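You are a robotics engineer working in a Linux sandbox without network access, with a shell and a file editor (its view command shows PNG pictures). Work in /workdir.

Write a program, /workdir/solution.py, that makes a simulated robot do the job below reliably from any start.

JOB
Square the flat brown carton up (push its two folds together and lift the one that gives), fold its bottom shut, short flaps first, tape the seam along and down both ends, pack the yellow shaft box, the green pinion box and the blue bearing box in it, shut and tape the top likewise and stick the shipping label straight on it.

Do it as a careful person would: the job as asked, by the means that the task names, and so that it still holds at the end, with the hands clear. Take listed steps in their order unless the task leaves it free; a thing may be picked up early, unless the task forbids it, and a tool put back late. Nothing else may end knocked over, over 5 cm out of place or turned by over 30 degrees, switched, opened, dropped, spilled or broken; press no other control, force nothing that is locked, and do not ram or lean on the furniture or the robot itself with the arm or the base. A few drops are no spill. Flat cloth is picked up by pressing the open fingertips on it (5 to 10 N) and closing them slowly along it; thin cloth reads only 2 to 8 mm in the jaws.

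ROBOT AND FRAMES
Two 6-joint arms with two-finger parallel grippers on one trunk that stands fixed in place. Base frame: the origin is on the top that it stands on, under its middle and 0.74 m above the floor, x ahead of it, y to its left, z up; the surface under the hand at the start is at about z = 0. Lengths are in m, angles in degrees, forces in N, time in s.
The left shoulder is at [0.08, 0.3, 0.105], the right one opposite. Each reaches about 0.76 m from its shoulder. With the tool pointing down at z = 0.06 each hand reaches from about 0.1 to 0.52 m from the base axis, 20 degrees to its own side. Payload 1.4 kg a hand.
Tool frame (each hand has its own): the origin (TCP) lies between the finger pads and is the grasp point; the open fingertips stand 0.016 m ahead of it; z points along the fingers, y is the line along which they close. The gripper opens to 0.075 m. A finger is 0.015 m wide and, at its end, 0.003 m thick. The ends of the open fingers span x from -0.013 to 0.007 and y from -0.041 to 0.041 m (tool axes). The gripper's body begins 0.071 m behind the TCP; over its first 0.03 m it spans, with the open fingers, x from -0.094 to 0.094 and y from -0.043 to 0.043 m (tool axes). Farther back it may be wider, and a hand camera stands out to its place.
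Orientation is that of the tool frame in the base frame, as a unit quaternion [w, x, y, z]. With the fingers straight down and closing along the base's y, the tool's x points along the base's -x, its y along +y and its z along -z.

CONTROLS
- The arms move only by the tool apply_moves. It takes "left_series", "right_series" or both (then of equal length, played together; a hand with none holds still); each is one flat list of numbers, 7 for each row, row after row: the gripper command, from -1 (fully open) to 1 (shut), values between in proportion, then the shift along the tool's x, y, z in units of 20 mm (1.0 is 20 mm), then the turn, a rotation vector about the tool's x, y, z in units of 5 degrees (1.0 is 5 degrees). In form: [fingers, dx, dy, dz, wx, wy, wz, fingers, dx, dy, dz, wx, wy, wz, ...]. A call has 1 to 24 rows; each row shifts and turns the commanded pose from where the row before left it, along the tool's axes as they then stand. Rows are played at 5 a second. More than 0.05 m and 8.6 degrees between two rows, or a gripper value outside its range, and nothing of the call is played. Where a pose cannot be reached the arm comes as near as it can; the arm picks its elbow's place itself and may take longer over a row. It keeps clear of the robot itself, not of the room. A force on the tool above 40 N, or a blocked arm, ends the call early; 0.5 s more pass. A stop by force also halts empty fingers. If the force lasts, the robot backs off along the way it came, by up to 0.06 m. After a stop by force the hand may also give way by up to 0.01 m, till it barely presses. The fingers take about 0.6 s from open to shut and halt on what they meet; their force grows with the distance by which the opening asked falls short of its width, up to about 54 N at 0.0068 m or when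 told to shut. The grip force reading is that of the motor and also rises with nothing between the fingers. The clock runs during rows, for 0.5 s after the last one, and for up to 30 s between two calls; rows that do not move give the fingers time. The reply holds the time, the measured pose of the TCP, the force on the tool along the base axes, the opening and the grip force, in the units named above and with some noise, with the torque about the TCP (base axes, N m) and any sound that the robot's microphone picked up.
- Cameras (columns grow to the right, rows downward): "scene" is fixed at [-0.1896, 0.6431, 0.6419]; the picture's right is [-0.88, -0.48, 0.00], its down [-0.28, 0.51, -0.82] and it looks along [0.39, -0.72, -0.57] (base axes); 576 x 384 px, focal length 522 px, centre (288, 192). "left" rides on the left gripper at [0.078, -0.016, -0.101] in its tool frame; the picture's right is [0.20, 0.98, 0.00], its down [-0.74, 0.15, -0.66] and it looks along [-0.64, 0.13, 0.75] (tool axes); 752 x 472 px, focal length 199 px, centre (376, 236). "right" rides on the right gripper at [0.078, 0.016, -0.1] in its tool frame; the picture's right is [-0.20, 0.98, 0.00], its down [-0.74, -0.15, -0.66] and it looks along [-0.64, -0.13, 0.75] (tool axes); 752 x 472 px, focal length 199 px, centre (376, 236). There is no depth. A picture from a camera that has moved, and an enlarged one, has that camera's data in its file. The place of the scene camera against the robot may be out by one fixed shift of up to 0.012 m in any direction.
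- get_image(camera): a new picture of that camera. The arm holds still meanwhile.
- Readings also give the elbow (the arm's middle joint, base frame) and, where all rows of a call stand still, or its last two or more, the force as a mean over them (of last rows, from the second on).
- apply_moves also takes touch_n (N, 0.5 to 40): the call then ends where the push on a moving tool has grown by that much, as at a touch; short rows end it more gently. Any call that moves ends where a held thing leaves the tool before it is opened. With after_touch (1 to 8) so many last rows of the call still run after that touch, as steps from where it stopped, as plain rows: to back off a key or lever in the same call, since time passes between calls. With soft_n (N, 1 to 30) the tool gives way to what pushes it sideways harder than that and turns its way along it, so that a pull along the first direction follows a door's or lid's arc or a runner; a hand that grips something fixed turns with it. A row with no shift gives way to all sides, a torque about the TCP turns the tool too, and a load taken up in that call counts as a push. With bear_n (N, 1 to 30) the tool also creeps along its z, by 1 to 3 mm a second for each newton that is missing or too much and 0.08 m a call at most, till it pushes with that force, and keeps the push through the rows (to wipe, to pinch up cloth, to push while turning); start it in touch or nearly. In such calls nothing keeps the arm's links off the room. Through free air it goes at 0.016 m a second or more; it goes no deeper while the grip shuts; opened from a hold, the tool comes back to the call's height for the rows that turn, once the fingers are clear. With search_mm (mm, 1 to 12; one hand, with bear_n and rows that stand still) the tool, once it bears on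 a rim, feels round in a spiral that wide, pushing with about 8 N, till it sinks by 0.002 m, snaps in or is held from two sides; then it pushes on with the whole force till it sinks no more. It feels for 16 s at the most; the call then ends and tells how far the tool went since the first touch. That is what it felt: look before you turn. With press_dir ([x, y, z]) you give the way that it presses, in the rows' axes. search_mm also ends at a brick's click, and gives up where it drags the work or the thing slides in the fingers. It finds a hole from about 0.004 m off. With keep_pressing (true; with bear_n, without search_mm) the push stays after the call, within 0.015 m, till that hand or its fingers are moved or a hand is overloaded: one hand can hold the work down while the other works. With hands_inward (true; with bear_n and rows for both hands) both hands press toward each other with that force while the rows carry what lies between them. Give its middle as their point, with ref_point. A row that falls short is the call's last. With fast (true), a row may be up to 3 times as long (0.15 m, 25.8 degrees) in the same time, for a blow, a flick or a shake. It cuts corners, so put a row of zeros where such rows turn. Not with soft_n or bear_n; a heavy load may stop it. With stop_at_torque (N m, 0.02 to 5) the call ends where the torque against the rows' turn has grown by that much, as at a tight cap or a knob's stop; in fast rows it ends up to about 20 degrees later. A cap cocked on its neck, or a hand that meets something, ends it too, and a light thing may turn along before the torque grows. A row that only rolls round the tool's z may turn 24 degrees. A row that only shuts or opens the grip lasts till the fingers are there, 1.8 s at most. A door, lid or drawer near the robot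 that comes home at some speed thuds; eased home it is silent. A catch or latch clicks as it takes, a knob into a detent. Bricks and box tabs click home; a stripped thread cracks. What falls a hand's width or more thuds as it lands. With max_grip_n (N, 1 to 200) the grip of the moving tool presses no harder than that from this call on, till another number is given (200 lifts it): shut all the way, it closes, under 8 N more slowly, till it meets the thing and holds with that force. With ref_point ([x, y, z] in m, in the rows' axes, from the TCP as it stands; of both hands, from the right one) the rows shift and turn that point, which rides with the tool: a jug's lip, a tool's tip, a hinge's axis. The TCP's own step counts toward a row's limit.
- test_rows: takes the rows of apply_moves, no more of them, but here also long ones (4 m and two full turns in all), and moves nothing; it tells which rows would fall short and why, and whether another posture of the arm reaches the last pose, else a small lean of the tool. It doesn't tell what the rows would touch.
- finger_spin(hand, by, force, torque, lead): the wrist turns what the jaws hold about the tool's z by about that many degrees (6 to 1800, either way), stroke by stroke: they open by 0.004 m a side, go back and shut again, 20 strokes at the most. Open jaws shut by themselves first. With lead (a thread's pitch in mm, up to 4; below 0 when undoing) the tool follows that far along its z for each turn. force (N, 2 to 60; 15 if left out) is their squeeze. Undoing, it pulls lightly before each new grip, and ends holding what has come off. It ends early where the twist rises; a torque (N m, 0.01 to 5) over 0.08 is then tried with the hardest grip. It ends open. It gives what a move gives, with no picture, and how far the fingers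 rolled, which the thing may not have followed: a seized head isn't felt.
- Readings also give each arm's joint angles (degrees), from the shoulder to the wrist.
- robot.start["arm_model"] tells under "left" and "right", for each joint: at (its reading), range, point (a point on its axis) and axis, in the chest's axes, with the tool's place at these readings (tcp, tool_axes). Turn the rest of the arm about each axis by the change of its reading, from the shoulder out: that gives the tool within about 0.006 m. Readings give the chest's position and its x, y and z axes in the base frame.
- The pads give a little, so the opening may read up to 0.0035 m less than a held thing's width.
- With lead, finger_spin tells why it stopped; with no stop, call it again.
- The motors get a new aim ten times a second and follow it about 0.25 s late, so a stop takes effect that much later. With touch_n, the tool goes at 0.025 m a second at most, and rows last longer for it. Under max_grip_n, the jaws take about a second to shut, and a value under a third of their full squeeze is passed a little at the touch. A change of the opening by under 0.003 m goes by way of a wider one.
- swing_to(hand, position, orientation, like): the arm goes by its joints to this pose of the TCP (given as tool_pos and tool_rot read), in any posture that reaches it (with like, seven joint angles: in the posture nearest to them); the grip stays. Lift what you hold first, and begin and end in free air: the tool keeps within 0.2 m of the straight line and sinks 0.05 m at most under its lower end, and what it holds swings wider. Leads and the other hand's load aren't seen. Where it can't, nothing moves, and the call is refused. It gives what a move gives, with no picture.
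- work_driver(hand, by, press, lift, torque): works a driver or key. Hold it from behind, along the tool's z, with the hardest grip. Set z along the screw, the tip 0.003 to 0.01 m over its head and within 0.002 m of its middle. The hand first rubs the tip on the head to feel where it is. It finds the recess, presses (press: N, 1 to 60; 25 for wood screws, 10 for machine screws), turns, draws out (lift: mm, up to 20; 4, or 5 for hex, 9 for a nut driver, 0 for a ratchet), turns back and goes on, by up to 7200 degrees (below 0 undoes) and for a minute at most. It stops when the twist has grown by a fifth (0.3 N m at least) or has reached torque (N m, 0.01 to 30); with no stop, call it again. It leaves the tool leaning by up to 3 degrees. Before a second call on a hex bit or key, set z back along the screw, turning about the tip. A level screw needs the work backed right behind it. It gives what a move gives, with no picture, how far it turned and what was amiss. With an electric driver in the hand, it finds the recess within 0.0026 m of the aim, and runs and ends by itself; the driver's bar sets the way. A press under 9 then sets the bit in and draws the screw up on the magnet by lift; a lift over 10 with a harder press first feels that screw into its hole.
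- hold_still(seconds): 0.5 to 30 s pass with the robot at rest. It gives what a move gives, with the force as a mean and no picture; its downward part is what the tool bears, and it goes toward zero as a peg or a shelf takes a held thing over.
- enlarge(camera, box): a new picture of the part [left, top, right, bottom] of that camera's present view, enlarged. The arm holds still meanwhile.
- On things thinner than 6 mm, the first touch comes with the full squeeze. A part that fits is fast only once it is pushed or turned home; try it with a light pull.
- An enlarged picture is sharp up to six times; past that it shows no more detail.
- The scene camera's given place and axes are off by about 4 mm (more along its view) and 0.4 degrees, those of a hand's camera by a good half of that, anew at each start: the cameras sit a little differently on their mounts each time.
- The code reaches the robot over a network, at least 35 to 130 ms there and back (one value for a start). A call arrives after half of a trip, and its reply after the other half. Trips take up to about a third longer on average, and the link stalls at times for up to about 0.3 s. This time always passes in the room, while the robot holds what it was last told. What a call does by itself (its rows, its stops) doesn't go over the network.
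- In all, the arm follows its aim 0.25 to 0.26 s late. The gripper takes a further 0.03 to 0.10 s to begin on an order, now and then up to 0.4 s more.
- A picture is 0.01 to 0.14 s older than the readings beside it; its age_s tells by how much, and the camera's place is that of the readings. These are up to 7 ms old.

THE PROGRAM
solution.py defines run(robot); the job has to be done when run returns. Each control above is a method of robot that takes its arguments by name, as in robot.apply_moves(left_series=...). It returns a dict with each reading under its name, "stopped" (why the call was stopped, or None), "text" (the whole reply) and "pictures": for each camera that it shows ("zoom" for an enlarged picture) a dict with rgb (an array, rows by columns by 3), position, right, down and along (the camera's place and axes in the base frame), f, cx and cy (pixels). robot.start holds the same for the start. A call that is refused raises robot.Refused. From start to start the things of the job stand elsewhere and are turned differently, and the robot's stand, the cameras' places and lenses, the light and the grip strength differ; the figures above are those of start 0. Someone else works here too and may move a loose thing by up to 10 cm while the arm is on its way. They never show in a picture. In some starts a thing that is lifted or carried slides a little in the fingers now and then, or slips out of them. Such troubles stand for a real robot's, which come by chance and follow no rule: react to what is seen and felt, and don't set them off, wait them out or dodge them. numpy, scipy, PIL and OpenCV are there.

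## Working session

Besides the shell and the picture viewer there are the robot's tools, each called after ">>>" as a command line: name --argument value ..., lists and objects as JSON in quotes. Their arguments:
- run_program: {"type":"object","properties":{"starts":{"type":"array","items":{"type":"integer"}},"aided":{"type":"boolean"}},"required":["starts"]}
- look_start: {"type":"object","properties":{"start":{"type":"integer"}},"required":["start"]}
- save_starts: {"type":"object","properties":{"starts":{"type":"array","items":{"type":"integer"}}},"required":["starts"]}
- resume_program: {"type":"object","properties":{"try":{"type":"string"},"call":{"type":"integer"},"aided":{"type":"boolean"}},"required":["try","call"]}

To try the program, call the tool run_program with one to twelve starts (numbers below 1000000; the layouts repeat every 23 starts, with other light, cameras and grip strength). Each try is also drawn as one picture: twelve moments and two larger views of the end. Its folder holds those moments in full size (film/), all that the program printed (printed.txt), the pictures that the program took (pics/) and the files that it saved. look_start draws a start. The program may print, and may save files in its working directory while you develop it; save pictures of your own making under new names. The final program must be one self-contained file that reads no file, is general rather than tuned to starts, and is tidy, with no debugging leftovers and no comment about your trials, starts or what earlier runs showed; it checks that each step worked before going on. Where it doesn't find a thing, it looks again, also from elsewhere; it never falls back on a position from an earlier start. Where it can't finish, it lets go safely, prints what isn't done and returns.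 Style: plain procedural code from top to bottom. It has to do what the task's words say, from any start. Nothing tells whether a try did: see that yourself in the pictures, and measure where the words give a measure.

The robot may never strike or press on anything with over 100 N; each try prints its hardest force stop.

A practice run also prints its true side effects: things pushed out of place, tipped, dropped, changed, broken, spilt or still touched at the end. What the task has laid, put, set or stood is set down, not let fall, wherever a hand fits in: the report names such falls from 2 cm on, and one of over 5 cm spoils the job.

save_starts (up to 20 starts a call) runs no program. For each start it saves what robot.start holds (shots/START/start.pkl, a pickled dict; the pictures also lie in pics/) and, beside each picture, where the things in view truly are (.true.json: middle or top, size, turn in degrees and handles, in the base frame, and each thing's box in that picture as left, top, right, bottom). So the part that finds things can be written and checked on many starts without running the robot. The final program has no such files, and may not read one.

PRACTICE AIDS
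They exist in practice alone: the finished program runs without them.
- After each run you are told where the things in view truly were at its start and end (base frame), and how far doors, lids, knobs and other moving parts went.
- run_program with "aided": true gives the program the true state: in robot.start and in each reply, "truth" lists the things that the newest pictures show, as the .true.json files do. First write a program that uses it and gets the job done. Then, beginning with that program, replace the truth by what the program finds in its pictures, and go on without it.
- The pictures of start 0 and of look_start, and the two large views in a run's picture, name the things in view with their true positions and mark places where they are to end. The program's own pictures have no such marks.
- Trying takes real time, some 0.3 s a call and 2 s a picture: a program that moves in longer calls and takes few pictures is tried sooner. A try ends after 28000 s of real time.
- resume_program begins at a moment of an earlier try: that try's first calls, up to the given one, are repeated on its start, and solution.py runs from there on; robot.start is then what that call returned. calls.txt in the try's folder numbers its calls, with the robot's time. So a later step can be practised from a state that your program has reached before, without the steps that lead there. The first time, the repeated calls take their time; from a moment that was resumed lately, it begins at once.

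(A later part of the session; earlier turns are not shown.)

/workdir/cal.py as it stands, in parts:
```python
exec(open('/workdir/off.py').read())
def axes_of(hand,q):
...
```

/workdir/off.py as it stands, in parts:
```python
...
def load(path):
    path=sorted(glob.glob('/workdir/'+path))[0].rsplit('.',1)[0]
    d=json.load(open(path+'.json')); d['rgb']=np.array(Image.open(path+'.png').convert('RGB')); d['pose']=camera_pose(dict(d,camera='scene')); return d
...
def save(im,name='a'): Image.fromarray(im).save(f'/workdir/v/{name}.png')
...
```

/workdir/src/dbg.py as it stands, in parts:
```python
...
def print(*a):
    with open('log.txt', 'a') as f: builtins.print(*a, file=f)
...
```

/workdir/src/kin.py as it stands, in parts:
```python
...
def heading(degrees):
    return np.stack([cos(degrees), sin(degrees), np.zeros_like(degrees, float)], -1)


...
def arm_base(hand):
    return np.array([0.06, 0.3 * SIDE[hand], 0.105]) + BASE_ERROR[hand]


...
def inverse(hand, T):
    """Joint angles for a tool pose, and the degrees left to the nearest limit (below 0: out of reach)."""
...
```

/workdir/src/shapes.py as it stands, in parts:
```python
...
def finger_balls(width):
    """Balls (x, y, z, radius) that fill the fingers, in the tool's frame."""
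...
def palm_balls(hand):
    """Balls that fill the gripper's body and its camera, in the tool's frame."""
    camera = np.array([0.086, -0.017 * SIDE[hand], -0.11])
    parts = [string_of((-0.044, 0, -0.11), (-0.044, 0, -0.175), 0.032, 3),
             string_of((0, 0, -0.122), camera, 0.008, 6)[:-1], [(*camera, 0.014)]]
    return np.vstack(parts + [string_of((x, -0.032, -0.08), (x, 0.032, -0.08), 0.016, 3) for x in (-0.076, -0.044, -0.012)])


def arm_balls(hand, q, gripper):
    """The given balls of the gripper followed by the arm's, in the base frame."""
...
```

```bash
cd /workdir && cat src/tape.py src/label.py exp/e31.py src/dbg.py src/dbgtail.py
```

```text
# ---------------------------------------------------------------- taping

def seam_frame():
    """In the middle of the carton's upper face, x along the seam and away from the robot."""
    K = CARTON["K"]
    return flat_pose(K[0, 3], K[1, 3], wrap(bearing(K[:3, 0]), 180), K[2, 3] + (HEIGHT + CARD) / 2)


def gun_hold(G):
    """How to hold the gun where it lies: from straight above, or leaning outward as far as the reach asks for."""
    holds = GUN_HOLD @ pose(R=rot(Y, -np.arange(0, 41, 4)))
    return holds[np.argmax(np.minimum(inverse(STATE["taper"], G @ holds)[1], 14))]


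def gun_lifted(T):
    inward = heading(bearing(arm_base(STATE["taper"]) - T[:3, 3]))
    return shifted(T, np.outer((0.025, 0.09), Z) + np.outer((0.01, 0.07), inward))


def take_gun():
    hand = STATE["taper"]
    GRIP[hand] = 0.075
    for _ in range(3):
        seen = PLACE[GUN]
        travel(hand, raised(hand, seen @ gun_hold(seen), 0.07))
        if still_there(GUN, hand):
            break
    STATE["gun hold"] = gun_hold(PLACE[GUN])
    T = PLACE[GUN] @ STATE["gun hold"]
    GRIP[hand] = 0.06
    go(hand, [raised(hand, T, 0.06), shifted(T, 0.025 * Z), T], 0.08)
    jaws(hand, 0.0, max_grip_n=200)
    if abs(opening(hand) - 0.022) > 0.006:
        raise Slipped("the tape gun is not in the fingers")
    carrying(hand, carried(inv(STATE["gun hold"]), GUN_BALLS), 3.9)
    del WORLD[GUN]
    go(hand, gun_lifted(T), 0.08)


def put_gun_back():
    hand, T = STATE["taper"], STATE["gun home"] @ STATE["gun hold"]
    low, high = gun_lifted(T)
    travel(hand, high)
    go(hand, [low, shifted(T, 0.006 * Z)], 0.08)
    carrying(hand)
    go(hand, T, 0.02)
    jaws(hand, 0.06)
    go(hand, [shifted(T, 0.025 * Z), raised(hand, T, 0.07)])
    put(GUN, STATE["gun home"])


def gun_pose(S, x, z, lean, ahead=0.0, up=0.0):
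    """The command that brings the roller to a place in the seam's plane and lets it press ahead and upward."""
    T = S @ pose((x, 0, z), rot(Y, -lean) @ np.column_stack([-X, Z, Y])) @ STATE["gun hold"]
    return pressing(STATE["taper"], T, (at(S, (x, 0, z)), S[:3, :3] @ (ahead, 0, up)))


# The roller's way: place along the seam, height over it, the handle's slope, and the push ahead and upward.
# It rounds the carton's edges with little force, for there the soft arm lets it run away.
OUT = LENGTH / 2 + CARD + ROLLER
ONTO_THE_END = [(-OUT - 0.025, -0.042, 76, 0, 0), (-OUT, -0.042, 76, 1, 0), (-OUT, -0.042, 76, 6.5, 0)]
UP_THE_END = [(-OUT, -0.004, 76, 6.5, 0.5), (-OUT, 0.002, 76, 3.5, 0.5), (-OUT, 0.016, 76, 3.5, 0.3)]
OVER_THE_EDGE = [(-OUT + 0.028, ROLLER, 76, 0, -1), (-OUT + 0.028, ROLLER, 76, 0.3, -6.5), (-0.07, ROLLER, 78, 0.5, -7)]
ALONG_THE_SEAM = [(0, ROLLER, 68, 0.5, -7), (0.06, ROLLER, 54, 0.5, -7), (0.12, ROLLER, 40, 0.3, -6.5)]
DOWN_THE_END = [(OUT - ROLLER, ROLLER, 35, 0, -2.5), (OUT + 0.008, 0.004, 32, 0, -1), (OUT + 0.006, -0.012, 28, 0, -0.5),
                (OUT, -0.014, 25, -6.5, -0.5), (OUT, -0.048, 27, -6.5, -0.5)]
CUT_OFF = [(OUT, -0.046, slope, -4, 0) for slope in (45, 53, 60, 66)]


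def swept(S, way):
    """The balls that the arm with the gun fills on a way."""
    hand = STATE["taper"]
    poses = np.array([gun_pose(S, *step[:3]) for step in way])
    return arm_balls(hand, inverse(hand, poses)[0], gripper_balls(hand)).reshape(-1, 4)


def roll(way, hold):
    """Lead the gun along a way while the other hand keeps pressing; returns what was heard."""
    S, heard = seam_frame(), ""
    for step in way:
        for _ in range(2):
            stopped = move({STATE["taper"]: gun_pose(S, *step), STATE["packer"]: hold}, 0.05, 22)
            heard += STATE["reply"].get("heard", "")
            gunlog(step)  # DBG
            if not stopped:
                break
    return heard


def roller():
    return (inv(seam_frame()) @ tool(STATE["taper"]) @ inv(STATE["gun hold"]))[:3, 3]


def hold_down(spots, towards, width, push, way):
    """Press the free hand's open fingers on the carton, where the gun will pass them by.

    Returns the pose that presses, the one that touches, and one above that."""
    hand, S = STATE["packer"], seam_frame()
    k, toward, tilt = grid(range(len(spots)), towards, np.arange(10, 61, 5))
    options = S @ touching(np.array(spots)[k], pointing(toward, tilt, 0), -Z, width)
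    above = 0.03 if CARTON[upper_end()][1] > 80 else 0.065
    blocks = [carton_at(**{upper_end(): [90] * 4}) + things("carton")] * 2
    high, low = best_option(hand, np.stack([shifted(options, above * Z), options], 1), width, blocks,
                            [swept(S, way) + (0, 0, 0, 0.015)] * 2, tilt / 150)
    GRIP[hand] = width
    travel(hand, high)
    pressed = pressing(hand, low, (at(low, TIP), -push * Z))
    go(hand, [low, pressed], 0.06)
    set_carton(**{upper_end(): [90] * 4})
    sh("hold", [hand])  # DBG
    return [pressed, low, shifted(low, 0.03 * Z)]


def tape_seam():
    taper, holder = STATE["taper"], STATE["packer"]
    travel(holder, rest_pose(holder))
    for _ in range(4):
        try:
            take_gun()
            travel(taper, gun_pose(seam_frame(), -OUT - 0.04, 0, 76))
            break
        except Slipped:
            carrying(taper)
            search(GUN, taper, tool(taper)[:3, 3] * (1, 1, 0))
    mark("gun ready")  # DBG
    lay_tape()
    put_gun_back()
    see_carton()


def lay_tape():
    holder = STATE["packer"]
    hold = hold_down([(0.088, 0, 0)], np.arange(-35, 36, 5), 0.075, 14, ONTO_THE_END + UP_THE_END + OVER_THE_EDGE)
    roll(ONTO_THE_END, hold[0])
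    roll(UP_THE_END, hold[0])
    if roller()[0] < -OUT + 0.012:
        raise Trouble("the roller did not get over the edge")
    roll(OVER_THE_EDGE, hold[0])
    go(holder, hold[1:], 0.08)
    hold = hold_down([(x, -0.063, 0) for x in (-0.03, 0, 0.03)], np.arange(70, 111, 10), 0.06, 14, OVER_THE_EDGE + ALONG_THE_SEAM + DOWN_THE_END)
    roll(ALONG_THE_SEAM + DOWN_THE_END, hold[0])
    for step in CUT_OFF:
        if "snap" in roll([step], hold[0]):
            break
    roll([(OUT + 0.05, -0.06, step[2], 0, 0), (OUT + 0.05, 0.03, 58, 0, 0)], hold[0])
    go(holder, hold[1:], 0.08)


def shut_and_tape():
    crease_short_flaps()
    see_carton()
    mark("short flaps")  # DBG
    bring(level_pose(SEAM_HEADING))
    mark("yawed")  # DBG
    crease_long_flaps()
    see_carton()
    mark("long flaps")  # DBG
    tape_seam()
    mark("taped")  # DBG


# ---------------------------------------------------------------- the label

PINCH, BESIDE_SEAM = np.array([-0.037, -0.003, 0.0]), -0.045


def laying_way():
    """Poses of the label's pinched end: down on to the flap with the free end first, then back off it."""
    places = ((-0.029, 0.08), (-0.029, 0.055), (-0.034, 0.043), (-0.041, 0.028), (-0.045, 0.01), (-0.055, 0.015), (-0.085, 0.024))
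    return seam_frame() @ pose([(x, BESIDE_SEAM, z) for x, z in places], rot(Y, 27))


def take_label():
    """Pinch the end that stands out from the feeder. Returns the tool's pose against that end."""
    hand = STATE["taper"]
    GRIP[hand] = 0.03
    search(LABEL, hand, PLACE[LABEL][:3, 3])
    askew, slope, side = grid(np.arange(-55, 56, 5), np.arange(15, 46, 6), (1, -1))
    holds = placing(np.zeros(3), frame(heading(askew), np.outer(side, Z)))
    pinches = PLACE[LABEL] @ pose(PINCH, rot(Y, slope)) @ holds
    extra = awkwardness(hand, laying_way()[::2] @ holds[:, None], 0.01, [things()] * 4) + (askew / 90) ** 2 + (slope / 50) ** 4
    before, T = best_option(hand, np.stack([pinches @ pose(-0.035 * Z), pinches], 1), 0.03, [things(LABEL)] * 2, None, extra)
    held = holds[np.argmin(np.abs(pinches - T).sum((1, 2)))]
    k = np.argmin(np.abs(pinches - T).sum((1, 2))); print("   pinch", askew[k], slope[k], side[k], extra[k].round(2))  # DBG
    travel(hand, before)
    take(hand); scene_near(T[:3, 3], 0.3)  # DBG
    go(hand, T, 0.04)
    jaws(hand, 0.0, max_grip_n=200)
    out = -PLACE[LABEL][:3, 0]
    go(hand, [raised(hand, shifted(T, d * out), height) for d, height in ((0.02, 0.02), (0.03, 0.04), (0.04, 0.08))], 0.03)
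    carrying(hand, carried(inv(held), np.vstack([string_of((0, y, 0), (0.08, y, -0.015), 0.012, 4) for y in (-0.028, 0.028)])))
    take(hand); scene_near(T[:3, 3], 0.3); lab("lifted")  # DBG
    return held


def press_label(x, y):
    """Press the free hand's fingertips on a place of the top. Returns the way back."""
    hand = STATE["packer"]
    toward, tilt = grid(np.arange(70, 111, 10), np.arange(10, 41, 5))
    options = seam_frame() @ touching(np.array([x, y, 0]), pointing(toward, tilt, 0), -Z, 0.03)
    high, low = best_option(hand, np.stack([shifted(options, 0.03 * Z), options], 1), 0.03, [things()] * 2, [body_now(OTHER[hand])] * 2)
    GRIP[hand] = 0.03
    travel(hand, high)
    go(hand, [low, pressing(hand, low, (at(low, TIP), -8 * Z))], 0.05)
    pause(1)
    lab("pressed")  # DBG
    return [low, high]


def stick_label():
    """Lay its free end on a flap, lower the rest, and press it on with the other hand before letting go."""
    hand, presser = STATE["taper"], STATE["packer"]
    way = laying_way() @ take_label()
    travel(hand, way[0])
    take(hand); scene_near(seam_frame()[:3, 3], 0.35); lab("above")  # DBG
    go(hand, way[1:5], 0.03)
    carrying(hand)
    back = press_label(0.018, BESIDE_SEAM)
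    jaws(hand, 0.01)
    go(hand, way[5:], 0.03)
    travel(hand, rest_pose(hand))
    go(presser, back, 0.05)
    for aside in (-0.02, 0.02):
        go(presser, press_label(-0.018, BESIDE_SEAM + aside), 0.05)
    see_carton()
    lab("end")  # DBG
def ends():
    S=seam_frame()
    look('left',at(S,(0.27,0.12,0.12)),at(S,(0.1,0,-0.03))); look('right',at(S,(-0.25,-0.12,0.12)),at(S,(-0.1,0,-0.03)))
def run(robot):
    connect(robot); survey(); mark('surveyed')
    clear_the_middle(); mark('cleared')
    draw_to_middle(); mark('drawn')
    square_up(); mark('squared')
    bring(pose(WORK,rot(Z,90)@rot(X,-90))); bring(pose(WORK+0.02*X,rot(Z,90)@rot(X,180))); mark('bottom up')
    shut_and_tape(); ends()
    R0=level_pose(0)[:3,:3]
    bring(pose(WORK+0.05*X,rot(Y,90)@R0)); mark('on end')
    bring(pose(WORK,rot(Z,25)@rot(Y,180)@R0)); mark('upright')
    pack(); mark('packed')
    shut_and_tape(); ends()
    stick_label()

import time, pickle, json
np.set_printoptions(precision=4, suppress=True, linewidth=200)
T0 = time.time()
import builtins
def print(*a):
    with open('log.txt', 'a') as f: builtins.print(*a, file=f)
SEEN = {}
def truth():
    t = {t['name'].replace('flat brown carton','c'): t for t in STATE.get('truth') or []}
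    return t
_note = note
def note(reply):
    if 'truth' in reply:
        STATE['truth'] = reply['truth']; SEEN.update(truth())
    odd = [l for l in reply['text'].splitlines() if not re.match(r'(heard: (rip|snap|, )*$|clock|left_|right_|chest|stopped|stops so far|(left|right) joints allow)', l)]
    if odd: print('   TEXT', f"{reply['clock']:.0f}", ' / '.join(odd)[:300])
    return _note(reply)
REC = []
_play = play
def play(tracks, **o):
    snap(STATE['robot'].n)
    why = _play(tracks, **o)
    r = STATE['reply']
    for h in tracks: REC.append((h, r['clock'], AIM[h], tool(h), r[h+'_ft_force'], r[h+'_ft_torque'], why))
    return why
WN = ('right','front','left','back')
CT = dict(corner=2.0, bottom=[0.]*4, top=[0.]*4)
def true_carton():
    """K, corner, bottom, top from the truth"""
    t = truth()
    for n in ('left','right','back'):
        if f'c {n} wall' in t: CT['corner'] = 180 - t[f'c {n} wall']['now'] if n == 'back' else t[f'c {n} wall']['now']
    for e in ('bottom','top'):
        for k, n in enumerate(WN):
            if f'c {n} {e} flap' in t: CT[e][k] = t[f'c {n} {e} flap']['now']
    B = carton_blocks(pose(), CT['corner'], CT['bottom'], CT['top']); a, b = [], []
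    for k, n in enumerate(WN):
        w = t.get('c' if n == 'front' else f'c {n} wall')
        if w: a.append(B[k][0][:3,3]); b.append(w['centre'])
        for j, e, s in ((4,'bottom',-1),(8,'top',1)):
            w = t.get(f'c {n} {e} flap')
            if w:
                a += [B[j+k][0][:3,3], at(B[j+k][0], -s*FLAP/2*Z)]; b += [w['centre'], w['pivot']]
    if len(a) >= 4:
        a, b = np.array(a), np.array(b)
        if np.linalg.svd(a - a.mean(0))[1][1] > 0.03:
            R, rs = Rotation.align_vectors(b - b.mean(0), a - a.mean(0)); R = R.as_matrix()
            CT['K'] = pose(b.mean(0) - R @ a.mean(0), R); CT['res'] = rs; CT['fresh'] = True
            return CT
    CT['fresh'] = False
    return CT
def cs():
    c = true_carton(); t = truth()
    if not c['fresh']: return '(no carton)'
    K = c['K']; f = lambda e: ','.join(f"{c[e][k]:.0f}" + ('' if f'c {n} {e} flap' in t else '?') for k, n in enumerate(WN))
    up = K[2,:3]; k = np.argmax(np.abs(up))
    return f"K{K[:3,3].round(3)} yaw{bearing(K[:3,0] if k else K[:3,1]):.0f} up{'+' if up[k]>0 else '-'}{'xyz'[k]}~{np.degrees(np.arccos(min(1,abs(up[k])))):.0f} c{c['corner']:.0f} b[{f('bottom')}] t[{f('top')}]" + (f" RES{c['res']:.3f}" if c['res'] > 0.008 else '')
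def sh(tag, hands=('left','right'), things=True):
    r = STATE['reply']
    s = f"[{r['clock']:.0f}s/{time.time()-T0:.0f}] {tag}:"
    for h in hands:
        s += f" {h[0]}{np.round(at(tool(h),TIP),3)} e{np.round(lag(h)*1000).astype(int)} {gap(tool(h),AIM[h])[1]:.0f}d F{np.round(force(h)).astype(int)}" + (f" w{opening(h):.4f}" if abs(opening(h)-GRIP[h])>0.001 else '')
    print(re.sub(r' +', ' ', s + (' | ' + cs() if things and truth() else '')).replace('[ ','['))
def zoom(p, size=0.5):
    sc = STATE.get('scene0')
    if sc is None:
        sc = STATE['robot'].start['pictures'].get('scene')
        sc = dict(sc, pose=camera_pose(dict(sc,camera='scene'))) if sc else take('scene')
        STATE['scene0'] = sc
    u, v = project(sc, p); w = size / 2 * sc['f'] / np.linalg.norm(sc['pose'][:3,3] - p); w = min(w, 288); h = w * 2 / 3
    u = np.clip(u, w, 576 - w); v = np.clip(v, h, 384 - h)
    return take('scene', [u - w, v - h, u + w, v + h])
def tp(p, head=0, tilt=0, roll=0):
    return pose(p, pointing(head, tilt, roll))
def chk(hand, Ts):
    for T in np.reshape(Ts, (-1,4,4)):
        q, m = inverse(hand, T)
        if m < 1: print('UNREACHABLE', hand, T[:3,3], q.round(0), round(m,1))
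    return Ts
KNOWN=('yellow shaft box','green pinion box','blue bearing box','label feeder','leaflet','shipping label')
def others():
    for n,t in truth().items():
        if n not in KNOWN and n != 'red tape gun' and not n.startswith('c ') and n!='c': print('      ',{k:v for k,v in t.items() if k not in ('size','foot_top_z') or 'gun' not in n})
    r=STATE['reply']; e={k: v for k, v in r.items() if k not in ('truth','text','pictures','clock','stopped') and not k.startswith(('left','right','chest','stop'))}
    if e: print('      ',e)
def true_world():
    for n, t in SEEN.items():
        if n != 'c' and not n.startswith('c ') and 'size' in t and 'centre' in t: WORLD[n] = [block(pose(t['centre'], rot(Z, t['yaw'])), t['size'])]
    c = true_carton()
    if 'K' in c: WORLD['carton'] = carton_blocks(c['K'], c['corner'], c['bottom'], c['top'])
    return c
L, R = ['left'], ['right']
def sync():
    c = true_world()
    if not c['fresh']: take('scene'); c = true_world()
    set_carton(K=c['K'], corner=c['corner'], bottom=list(c['bottom']), top=list(c['top'])); return c['K']
def pic(size=0.7): zoom(CARTON['K'][:3,3]+0.05*Z,size)
def wait(t): note(STATE['robot'].hold_still(seconds=t))
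def gunlog(step):
    h=STATE['taper']; S=seam_frame(); G=inv(S)@tool(h)@inv(STATE['gun hold']); t=truth().get('red tape gun'); c=true_carton()
    print(re.sub(r' +',' ',f"#{STATE['robot'].n} d{((G[:3,3]-(step[0],0,step[1]))*1000).round()} a{np.degrees(np.arctan2(-G[2,0],-G[0,0])):.0f} err{t and (1000*(at(inv(S),t['centre'])-at(G,(-.1415,.0505,0)))).round()} K{(at(inv(S),c['K'][:3,3])[:2]*1000).round()} {wrap(bearing(c['K'][:3,0])-bearing(S[:3,0]),180):.0f} {STATE['reply'].get('heard','')}".replace('. ',' ').replace('.]',']').replace('[ ','[')))
PICS = []
_take = take
def take(camera, box=None):
    p = _take(camera, box); r = STATE['reply']
    c = true_carton() if STATE.get('truth') else {}
    PICS.append(dict({k: v for k, v in p.items() if np.size(v) < 50}, n=getattr(STATE['robot'], 'n', 0), tag=STATE.get('tag'), box=box, truth=truth(), carton=pickle.loads(pickle.dumps(c)),
                     reply={k: v for k, v in r.items() if k not in ('pictures', 'truth', 'text')}))
    return p
def true_pose(name, T=None):
    t = (T or SEEN).get({GUN: 'red tape gun'}.get(name, name))
    if not t: return None
    P = pose(t['centre'], rot(Z, t['yaw'] + 90 * (name == LABEL)))
    return P @ pose([0.1415, -0.0505, 0]) if name == GUN else P
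def dbg_thing(name, T, alike, pictures):
    U = true_pose(name); c = (-0.18, 0.03, 0) if name == GUN else (0, 0, 0)
    print('   saw', name, pictures[0]['camera'] if len(pictures) == 1 else len(pictures), T[:2, 3].round(3), f'{alike:.2f}', *(() if U is None else ('err', ((at(T, c) - at(U, c))[:2] * 1000).round().astype(int), round(wrap(bearing(T[:3, 0]) - bearing(U[:3, 0])), 1))))
def lab(tag):
    t=truth().get('shipping label'); S=seam_frame()
    print('   label',tag,t and ((1000*at(inv(S),t['centre'])).round(), round(wrap(t['yaw']-bearing(S[:3,0]),90)), t['tilt'], t['foot_top_z']),STATE['reply'].get('heard',''), round(opening(STATE['taper']),4))
def dbg_carton(alike, found):
    c = STATE.get('true carton') or (true_carton() if STATE.get('truth') else {}); s = f"   carton {alike:.2f} c{found['corner']:.0f}"
    if c.get('fresh'): s += f" err {((found['K'][:3,3]-c['K'][:3,3])*1000).round().astype(int)} {np.degrees(rotvec(found['K'][:3,:3]@c['K'][:3,:3].T)).round().astype(int)} c{found['corner']-c['corner']:.1f}"
    else: s += f" {found['K'][:3,3].round(3)} {bearing(found['K'][:3,0]):.0f}"
    print(s)

_run = run
SNAPS = {}
def snap(n):
    keep = {k: v for k, v in STATE.items() if k not in ('robot', 'reply', 'why', 'scene0', 'truth')}
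    if 'scene' in keep: keep['scene'] = {k: v for k, v in keep['scene'].items() if np.size(v) < 50}
    SNAPS[n] = pickle.dumps({'n': n, 'STATE': keep, **{k: globals()[k] for k in ('AIM', 'TOLD', 'WEIGHT', 'GRIP', 'LOAD', 'WORLD', 'CARTON', 'PLACE', 'SEEN', 'CT', 'HOME', 'EYE', 'JOINT_ERROR', 'BASE_ERROR', 'CAMERA_ERROR', 'TINT') if k in globals()}})
class Counting:
    def __init__(s, robot, n): s.__dict__.update(robot=robot, n=n, start=robot.start, Refused=robot.Refused)
    def __getattr__(s, name):
        def call(**k):
            s.n in SNAPS or snap(s.n); reply = getattr(s.robot, name)(**k); s.n += 1
            return reply
        return call
def mark(tag): STATE['tag'] = tag; print(f"== call {STATE['robot'].n}: {tag}")
def run(robot):
    import traceback, base64, zlib
    saved = pickle.loads(zlib.decompress(base64.b64decode(SAVED))) if 'SAVED' in globals() else None
    robot = Counting(robot, saved['n'] if saved else 0)
    if saved:
        connect(robot)
        for k, v in saved.items():
            if k != 'n': globals()[k].update(v)
        if 'TOLD' not in saved: TOLD.update({h: as_read(h, AIM[h]) for h in SIDE})
    try: _run(robot)
    except Exception: print(''.join([l for l in traceback.format_exc().splitlines(True) if '^^' not in l and '~~' not in l][-9:])[-1200:])
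    snap(robot.n); mark('end')
    pickle.dump(REC, open('rec.pkl', 'wb')); pickle.dump(SNAPS, open('snaps.pkl', 'wb')); pickle.dump(PICS, open('pics.pkl', 'wb'))
```

```bash
cd /workdir && cat exp/e32.py; head -c 1500 runs/060_start3/log.txt; cat off.py | head -80; cat dry.py
```

```text
def tst(h,T):
    step=inv(TOLD[h])@as_read(h,T)
    return STATE['robot'].test_rows(**{h+'_series':[float(v) for v in (1-GRIP[h]/0.0375,*(step[:3,3]/0.02),*(np.degrees(rotvec(step[:3,:3]))/5))]})
def run(robot):
    connect(robot); h='left'; travel(h,tp((0.25,0.2,0.14),-30)); rng=np.random.default_rng(0); out=[]
    while len(out)<700:
        T=tp((rng.uniform(-0.02,0.24),rng.uniform(0.0,0.42),rng.uniform(0.018,0.07)),rng.uniform(0,360),rng.uniform(0,40),rng.uniform(0,360)); q,m=inverse(h,T)
        if m<3: continue
        o=off_itself(h,arm_balls(h,q,np.vstack([finger_balls(0.075),palm_balls(h)])))
        if not -0.005<o<0.07: continue
        r=tst(h,T); out.append((T,o,r['text']))
        if len(out)<4: print({k:v for k,v in r.items() if k!='truth'})
    pickle.dump(out,open('tests.pkl','wb'))
{'stopped': None, 'text': 'every row is in reach', 'every row is in reach': '', 'pictures': {}}
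{'stopped': None, 'text': 'every row is in reach', 'every row is in reach': '', 'pictures': {}}
{'stopped': None, 'text': 'every row is in reach', 'every row is in reach': '', 'pictures': {}}
== call 701: end
# offline helpers
import json,glob,pickle,sys,os
from PIL import Image
for f in open('/workdir/parts.txt').read().split(): exec(open('/workdir/'+f).read())
np.set_printoptions(precision=4,suppress=True,linewidth=200)
def load(path):
    path=sorted(glob.glob('/workdir/'+path))[0].rsplit('.',1)[0]
    d=json.load(open(path+'.json')); d['rgb']=np.array(Image.open(path+'.png').convert('RGB')); d['pose']=camera_pose(dict(d,camera='scene')); return d
def tp(p, head=0, tilt=0, roll=0):
    return pose(p, rot(Z, head) @ rot(Y, 180 - tilt) @ rot(Z, -roll))
def save(im,name='a'): Image.fromarray(im).save(f'/workdir/v/{name}.png')
def fake(ql=None,qr=None):
    """offline robot state"""
    r={'clock':0}
    for h,q in (('left',ql),('right',qr)):
        T=forward(h,rest_pose(h) if q is None else q)[0]; x,y,z,w=Rotation.from_matrix(T[:3,:3]).as_quat()
        r[h+'_tool_pos']=T[:3,3]; r[h+'_tool_rot']=[w,x,y,z]; r[h+'_width']=0.0; carrying(h); set_aim(h,T); GRIP[h]=0.075
    STATE['reply']=r
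def cam(eye,look=(0.22,0,0.12),f=700,W=480,H=400):
    z=unit(np.subtract(look,eye)); R=frame(z,-Z if abs(z[2])<0.99 else -X); return dict(pose=pose(eye,R),f=f,cx=W/2,cy=H/2,W=W,H=H)
def render(c,balls,blocks):
    W,H=c['W'],c['H']; d=unit(rays(c,np.stack(np.meshgrid(np.arange(W),np.arange(H)),-1))); e=c['pose'][:3,3]
    t=np.where(d[...,2]<0,-e[2]/np.minimum(d[...,2],-1e-6),9); P=e+d*t[...,None]
    im=np.zeros((H,W,3))+(150+20*((np.floor(P[...,0]*10)+np.floor(P[...,1]*10))%2))[...,None]; dep=t.copy(); light=unit([0.3,-0.5,0.8])
    for T,h in blocks:
        o=at(inv(T),e); dd=d@T[:3,:3]; dd=np.where(np.abs(dd)<1e-9,1e-9,dd); t1=(-h-o)/dd; t2=(h-o)/dd; lo=np.minimum(t1,t2); tn=lo.max(-1); ok=(tn<np.maximum(t1,t2).min(-1))&(tn<dep)&(tn>0)
        s=0.55+0.45*np.abs(T[:3,:3].T@light)[lo.argmax(-1)]; im[ok]=s[ok][:,None]*[220,160,90]; dep[ok]=tn[ok]
    for B,col in zip(balls,([90,120,255],[90,220,120],[255,80,80],[200,200,200])):
        for b in B:
            u,v=project(c,b[:3]); r=b[3]*c['f']/max(0.05,np.linalg.norm(b[:3]-e))*1.4+2; sl=np.s_[max(0,int(v-r)):max(0,int(v+r)),max(0,int(u-r)):max(0,int(u+r))]
            m=d[sl]@(b[:3]-e); disc=m**2-np.sum((b[:3]-e)**2)+b[3]**2; tn=m-np.sqrt(np.maximum(disc,0)); ok=(disc>0)&(tn<dep[sl])
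            n=(e+d[sl]*tn[...,None]-b[:3])/b[3]; im[sl][ok]=(0.6+0.4*(n@light))[ok][:,None]*col; dep[sl][ok]=tn[ok]
    return im.clip(0,255).astype(np.uint8)
def body(hand,T,w=0.0,load=np.zeros((0,4))):
    return arm_balls(hand,inverse(hand,T)[0],np.vstack([finger_balls(w),palm_balls(hand),load]))
def tr(s):
    d={}
    for c in ('scene','left','right'):
        for t in json.load(open(f'/workdir/shots/{s}/pics/000_{c}.true.json'))['things']: d[t['name']]=t
    return d
def restore(run,n):
    S=pickle.load(open(sorted(glob.glob(f'/workdir/runs/{run}*/snaps.pkl'))[-1],'rb')); v=pickle.loads(S[n]); fake()
    for k,x in v.items():
        if k!='n' and k in globals(): globals()[k].update(x)
    r=STATE['reply']
    for h in SIDE:
        T=as_read(h,AIM[h]); x,y,z,w=Rotation.from_matrix(T[:3,:3]).as_quat(); r[h+'_tool_pos']=T[:3,3]; r[h+'_tool_rot']=[w,x,y,z]; r[h+'_width']=GRIP[h]
def recs(run,t0,t1,hand=None):
    for h,c,A,T,F,M,why in pickle.load(open(sorted(glob.glob(f'/workdir/runs/{run}*/rec.pkl'))[-1],'rb')):
        if t0<=c<=t1 and hand in (None,h): print(h[0],round(c),A[:3,3].round(3),inverse(h,A)[0].round().astype(int),round(inverse(h,A)[1]),(inverse(h,T)[0]-inverse(h,A)[0]).round().astype(int),np.round(F).astype(int),(why or '')[:30])
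def pics(run, rgb=True):
    d=sorted(glob.glob(f'/workdir/runs/{run}'))[-1]; P=pickle.load(open(d+'/pics.pkl','rb'))
    fs=sorted(glob.glob(d+'/pics/*.png'),key=lambda f:int(os.path.basename(f).split('_')[0]))[-len(P):]
    for p,f in zip(P,fs):
        j=json.load(open(f[:-3]+'json')); assert np.allclose(j['position'],p['position'],atol=1e-3) and abs(j['f']-p['f'])<1,(f,p['n'])
        p['file']=f
        if rgb: p['rgb']=np.array(Image.open(f).convert('RGB'))
    return P
def mosaic(ims,cols,W,name='a'):
    H=W*2//3; S=Image.new('RGB',(cols*W,H*((len(ims)+cols-1)//cols)))
    for k,im in enumerate(ims):
        im=Image.fromarray(im); s=min(W/im.width,H/im.height); S.paste(im.resize((int(im.width*s),int(im.height*s)),Image.LANCZOS),(k%cols*W,k//cols*H))
    S.save(f'/workdir/v/{name}.png')
class Rb: pass
def session(run):
    """pictures of a run, prepared with no errors known"""
    s=int(run.split('start')[1]); fake(); r=Rb(); f=glob.glob(f'/workdir/runs/{run}/start.pkl'); r.start=pickle.load(open(f[0] if f else f'/workdir/shots/{s}/start.pkl','rb')); connect(r)
    for h in SIDE: JOINT_ERROR[h]=np.zeros(6); BASE_ERROR[h]=np.zeros(3)
    for c in CAMERA_ERROR: CAMERA_ERROR[c]=pose()
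    P=pics(run); again(P); return P
def again(P):
    for p in P:
        STATE['reply']=p['reply']
        for h in SIDE: GRIP[h]=opening(h)
        prepared(p)
def ready(s):
    P=session(f'058_start{s}')
    for k,v in pickle.load(open('/workdir/cal058.pkl','rb'))[s].items(): globals()[k].update(v)
    again(P); T={}
    for p in P: T.update(p['truth'])
# kinematic dry run: python3 dry.py START [-q]
import sys,json,pickle,time,builtins
start=int(sys.argv[1]); quiet='-q' in sys.argv
exec(compile(open('/workdir/solution.py').read(),'solution.py','exec'))
def print(*a):
    s=' '.join(map(str,a))
    if not quiet or any(w in s for w in ('clipped','Error','Trouble','File','not done')): builtins.print(s[:170] if "File" not in s else s)
class Fake:
    class Refused(Exception): pass
    def __init__(s):
        s.start=pickle.load(open(f'/workdir/shots/{start}/start.pkl','rb'))
        s.truth={}; s.start0=s.start
        for c in ('scene','left','right'):
            for t in json.load(open(f'/workdir/shots/{start}/pics/000_{c}.true.json'))['things']: s.truth[t['name']]=t
        if start==4: s.truth.update(pickle.load(open('/workdir/runs/058_start4/pics.pkl','rb'))[0]['truth'])
        s.start['truth']=list(s.truth.values()); s.r=dict(s.start); STATE['reply']=s.r; s.T={h:tool(h) for h in SIDE}; s.calls=0
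        if 'SAVED' in globals():
            import zlib,base64; v=pickle.loads(zlib.decompress(base64.b64decode(SAVED))); s.T=dict(v.get('TOLD',v['AIM'])); s.start=s.reply(); s.w=0.022
    def reply(s):
        s.calls+=1
        for h in SIDE:
            x,y,z,w=Rotation.from_matrix(s.T[h][:3,:3]).as_quat(); s.r[h+'_tool_pos']=s.T[h][:3,3].copy(); s.r[h+'_tool_rot']=[w,x,y,z]
        s.r['text']=''; return dict(s.r)
    def apply_moves(s,fast=False,**k):
        for h in SIDE:
            if h+'_series' in k:
                rows=np.reshape(k[h+'_series'],(-1,7))
                for r in rows:
                    if np.linalg.norm(r[1:4])*0.02>0.05*(3 if fast else 1) or np.linalg.norm(r[4:])*5>8.6*(3 if fast else 1) or abs(r[0])>1: raise s.Refused(f'row {r}')
                    s.T[h]=s.T[h]@pose(r[1:4]*0.02,turned_by(np.radians(r[4:]*5)))
                s.r[h+'_width']=(1-r[0])*0.0375
                if r[0]>0.99:
                    near=[n for n in BOXES if n in PLACE and np.linalg.norm(PLACE[n][:3,3]-AIM[h][:3,3])<0.03]
                    if near: s.w=BOXES[near[0]][1]
                    elif GUN in PLACE and gap(PLACE[GUN]@GUN_HOLD,AIM[h])[0]<0.03: s.w=0.022
                    elif not len(LOAD[h]): continue
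                    s.r[h+'_width']=s.w
        s.r['clock']+=len(rows)*0.2+0.6; return s.reply()
    def hold_still(s,seconds): s.r['clock']+=seconds; return s.reply()
    def get_image(s,camera): return {'pictures':{camera:s.start['pictures'][camera]}}
    def enlarge(s,camera,box): return {'pictures':{'zoom':s.start['pictures'][camera]}}
def take(camera,box=None):
    p=dict(f.start0['pictures'][camera],camera=camera); p['pose']=given_pose(p); return p
def solve_errors(p): pass
def learn_tints(p): pass
def lab(t): pass
def see_carton(*a,**k):
    overview()
    if CARTON['K'] is None:
        c=true_carton(); return set_carton(K=c['K'],corner=c['corner'])
    who=sys._getframe(1).f_code.co_name; C=lying_frame()
    if who=='draw_to_middle': set_carton(K=sys._getframe(1).f_locals['goal']@inv(C)@CARTON['K'])
    if who=='square_up': set_carton(corner=88.,K=pose(C[:3,3]+0.089*Z,CARTON['K'][:3,:3]))
def spot_in(n,*a):
    if n not in PLACE: put(n,true_pose(n) if true_pose(n) is not None else flat_pose(0.3,-0.3,0,0.01))
    return True
def gunlog(s): pass
def sh(tag,*a): print(f"[{STATE['reply']['clock']:.0f}s/{time.time()-T0:.0f}]",tag)
import os; os.chdir('/tmp')
f=Fake(); run(f); builtins.print(start,'clock',round(f.r['clock']),'calls',f.calls,'cpu',round(time.time()-T0))
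```

```bash
cd /workdir && cat > /tmp/t1.py <<'E'
exec(open('/workdir/off.py').read())
import collections
D=pickle.load(open('runs/060_start3/tests.pkl','rb'))
c=collections.Counter(re.sub(r'[-\d.]+','#',t) for _,_,t in D)
for k,v in c.most_common(): print(v,k[:300])
bad=[(T,o,t) for T,o,t in D if 'every row' not in t]
for T,o,t in sorted(bad,key=lambda d:-d[1])[:25]:
    print(T[:3,3].round(3),inverse('left',T)[0].round(),round(o,3),t[:90])
print(np.sort([o for T,o,t in D if 'every row' in t])[:20])
E
python3 /tmp/t1.py
```

```text
526 every row is in reach
81 left hand would fall short: row # (row #: the arm would meet the robot's body; short by # m and # degrees; no clear posture reaches the last pose from here; it does with the tool turned by [#, #, #] degrees about the base axes)
46 left hand would fall short: row # (row #: the arm would meet the robot's body; short by # m and # degrees; no clear posture reaches the last pose from here)
40 left hand would fall short: row # (row #: the arm would meet the robot's body; short by # m and # degrees; another posture of the arm reaches the last pose)
5 left hand would fall short: row # (row #: joint # at its end (# is at the shoulder); short by # m and # degrees; another posture of the arm reaches the last pose)
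2 left hand would fall short: row # (row #: joint # at its end (# is at the shoulder); short by # m and # degrees; no clear posture reaches the last pose from here; it does with the tool turned by [#, #, #] degrees about the base axes)
[0.083 0.164 0.037] [-47.  -1. 137.  63. -21.  23.] 0.04 left hand would fall short: row 1 (row 1: the arm would meet the robot's body; short by 0.
[0.105 0.413 0.038] [ 84.  16. 126.  75.  -7.  19.] 0.038 left hand would fall short: row 1 (row 1: the arm would meet the robot's body; short by 0.
[-0.018  0.171  0.036] [-152.    0.  135.   67.   14.  -58.] 0.037 left hand would fall short: row 1 (row 1: the arm would meet the robot's body; short by 0.
[0.06  0.157 0.054] [-72.  -2. 129.  74.  -2.  60.] 0.037 left hand would fall short: row 1 (row 1: the arm would meet the robot's body; short by 0.
[0.14  0.393 0.021] [ 54. -14. 142.  59.   5.  36.] 0.034 left hand would fall short: row 1 (row 1: the arm would meet the robot's body; short by 0.
[0.002 0.413 0.023] [117.   3. 132.  70.  13.  67.] 0.034 left hand would fall short: row 1 (row 1: the arm would meet the robot's body; short by 0.
[0.063 0.16  0.038] [-81.   7. 126.  73.   5.  48.] 0.034 left hand would fall short: row 1 (row 1: the arm would meet the robot's body; short by 0.
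[0.074 0.171 0.031] [-62.  11. 130.  72.  -6.  45.] 0.033 left hand would fall short: row 1 (row 1: the arm would meet the robot's body; short by 0.
[-0.005  0.152  0.024] [-125.  -31.  150.   48.   -2.  -61.] 0.033 left hand would fall short: row 1 (row 1: the arm would meet the robot's body; short by 0.
[0.094 0.418 0.063] [ 79. -18. 135.  69.   4.  33.] 0.033 left hand would fall short: row 1 (row 1: the arm would meet the robot's body; short by 0.
[0.012 0.419 0.061] [124.   9. 123.  81. -19. -42.] 0.032 left hand would fall short: row 1 (row 1: the arm would meet the robot's body; short by 0.
[0.139 0.104 0.053] [-101.  -36.  157.   43.   28. -114.] 0.031 left hand would fall short: row 1 (row 1: joint 6 at its end (1 is at the shoulder); short
[0.198 0.161 0.023] [-86. -29. 164.  32.  34. -84.] 0.03 left hand would fall short: row 1 (row 1: the arm would meet the robot's body; short by 0.
[0.095 0.171 0.063] [-87. -14. 133.  70.  -1. -46.] 0.029 left hand would fall short: row 1 (row 1: the arm would meet the robot's body; short by 0.
[0.028 0.132 0.039] [-91. -31. 147.  54.   5.  81.] 0.027 left hand would fall short: row 1 (row 1: the arm would meet the robot's body; short by 0.
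[0.118 0.418 0.064] [ 83. -23. 138.  66.  -7.  31.] 0.026 left hand would fall short: row 1 (row 1: the arm would meet the robot's body; short by 0.
[0.1   0.408 0.055] [ 76. -12. 134.  71.   5.  37.] 0.026 left hand would fall short: row 1 (row 1: the arm would meet the robot's body; short by 0.
[0.088 0.166 0.043] [-79. -27. 143.  59. -10. -47.] 0.024 left hand would fall short: row 1 (row 1: the arm would meet the robot's body; short by 0.
[-0.01   0.145  0.04 ] [-126.  -20.  140.   59.   -3.  -75.] 0.024 left hand would fall short: row 1 (row 1: the arm would meet the robot's body; short by 0.
[-0.001  0.164  0.06 ] [-143.  -30.  144.   58.   17.  -35.] 0.023 left hand would fall short: row 1 (row 1: the arm would meet the robot's body; short by 0.
[0.015 0.16  0.049] [-122.  -22.  139.   63.   -1.  -62.] 0.023 left hand would fall short: row 1 (row 1: the arm would meet the robot's body; short by 0.
[-0.017  0.153  0.022] [-135.  -36.  154.   51.    2.  -97.] 0.023 left hand would fall short: row 1 (row 1: the arm would meet the robot's body; short by 0.
[0.117 0.418 0.019] [ 99.   3. 140.  59. -23.  13.] 0.022 left hand would fall short: row 1 (row 1: the arm would meet the robot's body; short by 0.
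[0.085 0.15  0.03 ] [-97. -24. 145.  59.  -0. -84.] 0.022 left hand would fall short: row 1 (row 1: the arm would meet the robot's body; short by 0.
[0.026 0.126 0.023] [-70. -34. 158.  37. -21.  46.] 0.022 left hand would fall short: row 1 (row 1: the arm would meet the robot's body; short by 0.
[-0.005  -0.005  -0.0048 -0.0047 -0.0045 -0.0045 -0.0039 -0.0034 -0.0033 -0.0032 -0.0031 -0.003  -0.0028 -0.0023 -0.0021 -0.002  -0.0019 -0.0018 -0.0017 -0.0014]
```

```bash
cd /workdir && cat > /tmp/t1.py <<'E'
exec(open('/workdir/off.py').read())
D=[d for d in pickle.load(open('runs/060_start3/tests.pkl','rb')) if 'at its end' not in d[2]]
T=np.array([d[0] for d in D]); bad=np.array(['every row' not in d[2] for d in D]); o=np.array([d[1] for d in D])
h='left'; q=inverse(h,T)[0]
G=np.vstack([finger_balls(0.075),palm_balls(h)])
B=arm_balls(h,q,G)
nf=len(finger_balls(0.075)); ng=len(G)
def best(v):
    s=np.argsort(v); e=np.cumsum(~bad[s])+(bad.sum()-np.cumsum(bad[s])); k=e.argmin(); return e[k], round(float(v[s][k]),4), round(float(v[bad].max()),4), int((v[~bad]<v[bad].max()).sum())
print(len(D),bad.sum(),best(o))
for j in range(6): print(j,best(q[:,j]),best(-q[:,j]))
# single balls against points along the base axis or upper arm
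res=[]
for i in range(B.shape[1]-8):
    for z in np.arange(-0.02,0.2,0.02):
        for r in (-0.02,0,0.02,0.04):
            p=arm_base(h)*(1,1,0)+z*Z+r*heading(q[:,0])
            v=np.linalg.norm(B[:,i,:3]-p,axis=1); res.append((best(v),i,round(z,2),r))
res.sort(); 
for r in res[:8]: print(r, G[r[1]] if r[1]<ng else r[1]-ng)
res=[]
for z in np.arange(-0.02,0.2,0.01):
    for r in (-0.02,0,0.02,0.04):
      for nm,sl in (('fing',np.s_[:nf]),('palm',np.s_[nf:ng]),('all',np.s_[:ng]),('wrist',np.s_[ng:ng+4])):
        p=arm_base(h)*(1,1,0)+z*Z+r*heading(q[:,0])
        v=(np.linalg.norm(B[:,sl,:3]-p[:,None],axis=2)-B[:,sl,3]).min(1); res.append((best(v),nm,round(z,2),r))
res.sort()
for r in res[:8]: print(r)
E
python3 /tmp/t1.py
```

```text
693 167 (np.int64(139), 0.0036, 0.0398, 332)
0 (np.int64(147), -102.9632, 141.1599, 526) (np.int64(121), -57.4636, 159.2217, 526)
1 (np.int64(164), -44.5935, 15.958, 492) (np.int64(168), -40.3373, 66.5018, 526)
2 (np.int64(168), 86.8516, 163.6058, 525) (np.int64(167), -163.6058, -121.3821, 429)
3 (np.int64(168), 6.515, 84.6664, 524) (np.int64(168), -84.9803, -32.3815, 498)
4 (np.int64(168), -39.2493, 34.4267, 516) (np.int64(168), -38.7018, 34.4122, 522)
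5 (np.int64(166), -114.8851, 105.1534, 511) (np.int64(168), -114.9838, 114.8851, 526)
((np.int64(103), 0.144, 0.2279, 384), 52, np.float64(0.06), 0) [-0.012  0.    -0.08   0.016]
((np.int64(103), 0.1629, 0.2461, 398), 52, np.float64(0.14), -0.02) [-0.012  0.    -0.08   0.016]
((np.int64(103), 0.1635, 0.2474, 387), 52, np.float64(0.06), -0.02) [-0.012  0.    -0.08   0.016]
((np.int64(103), 0.1652, 0.2499, 399), 52, np.float64(0.16), -0.02) [-0.012  0.    -0.08   0.016]
((np.int64(104), 0.101, 0.1849, 396), 52, np.float64(0.12), 0.04) [-0.012  0.    -0.08   0.016]
((np.int64(104), 0.1188, 0.2046, 396), 52, np.float64(0.12), 0.02) [-0.012  0.    -0.08   0.016]
((np.int64(104), 0.1235, 0.2071, 399), 52, np.float64(0.14), 0.02) [-0.012  0.    -0.08   0.016]
((np.int64(104), 0.143, 0.2266, 398), 52, np.float64(0.14), 0) [-0.012  0.    -0.08   0.016]
((np.int64(102), 0.1182, 0.1985, 400), 'all', np.float64(0.0), -0.02)
((np.int64(103), 0.0912, 0.1455, 315), 'all', np.float64(0.1), -0.02)
((np.int64(103), 0.1182, 0.2023, 374), 'fing', np.float64(0.0), -0.02)
((np.int64(105), 0.0967, 0.1773, 402), 'all', np.float64(0.01), 0)
((np.int64(105), 0.1118, 0.1847, 368), 'fing', np.float64(-0.02), 0)
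((np.int64(105), 0.1118, 0.1847, 386), 'all', np.float64(-0.02), 0)
((np.int64(105), 0.1238, 0.203, 401), 'all', np.float64(-0.01), -0.02)
((np.int64(106), 0.0884, 0.1428, 303), 'all', np.float64(0.11), -0.02)
```

```bash
cd /workdir && cat > /tmp/t2.py <<'E'
exec(open('/workdir/off.py').read())
D=[d for d in pickle.load(open('runs/060_start3/tests.pkl','rb')) if 'at its end' not in d[2]]
im=np.full((640,1000,3),255,np.uint8)
def uv(p): return int(930-p[1]*2000),int(560-p[0]*2000)
for x in np.arange(0,0.26,0.05): cv2.line(im,uv((x,0)),uv((x,0.45)),(200,200,200))
for y in np.arange(0,0.46,0.05): cv2.line(im,uv((0,y)),uv((0.25,y)),(200,200,200))
cv2.circle(im,uv((0.06,0.3)),90,(0,0,0))
for T,o,t in D:
    c=(0,160,0) if 'every' in t else (0,0,255) if 'another posture' in t else (255,0,0)
    cv2.circle(im,uv(T[:3,3]),int(2+(0.07-T[2,3])*120),c,-1)
save(im)
E
python3 /tmp/t2.py
```

```text
(no output)
```

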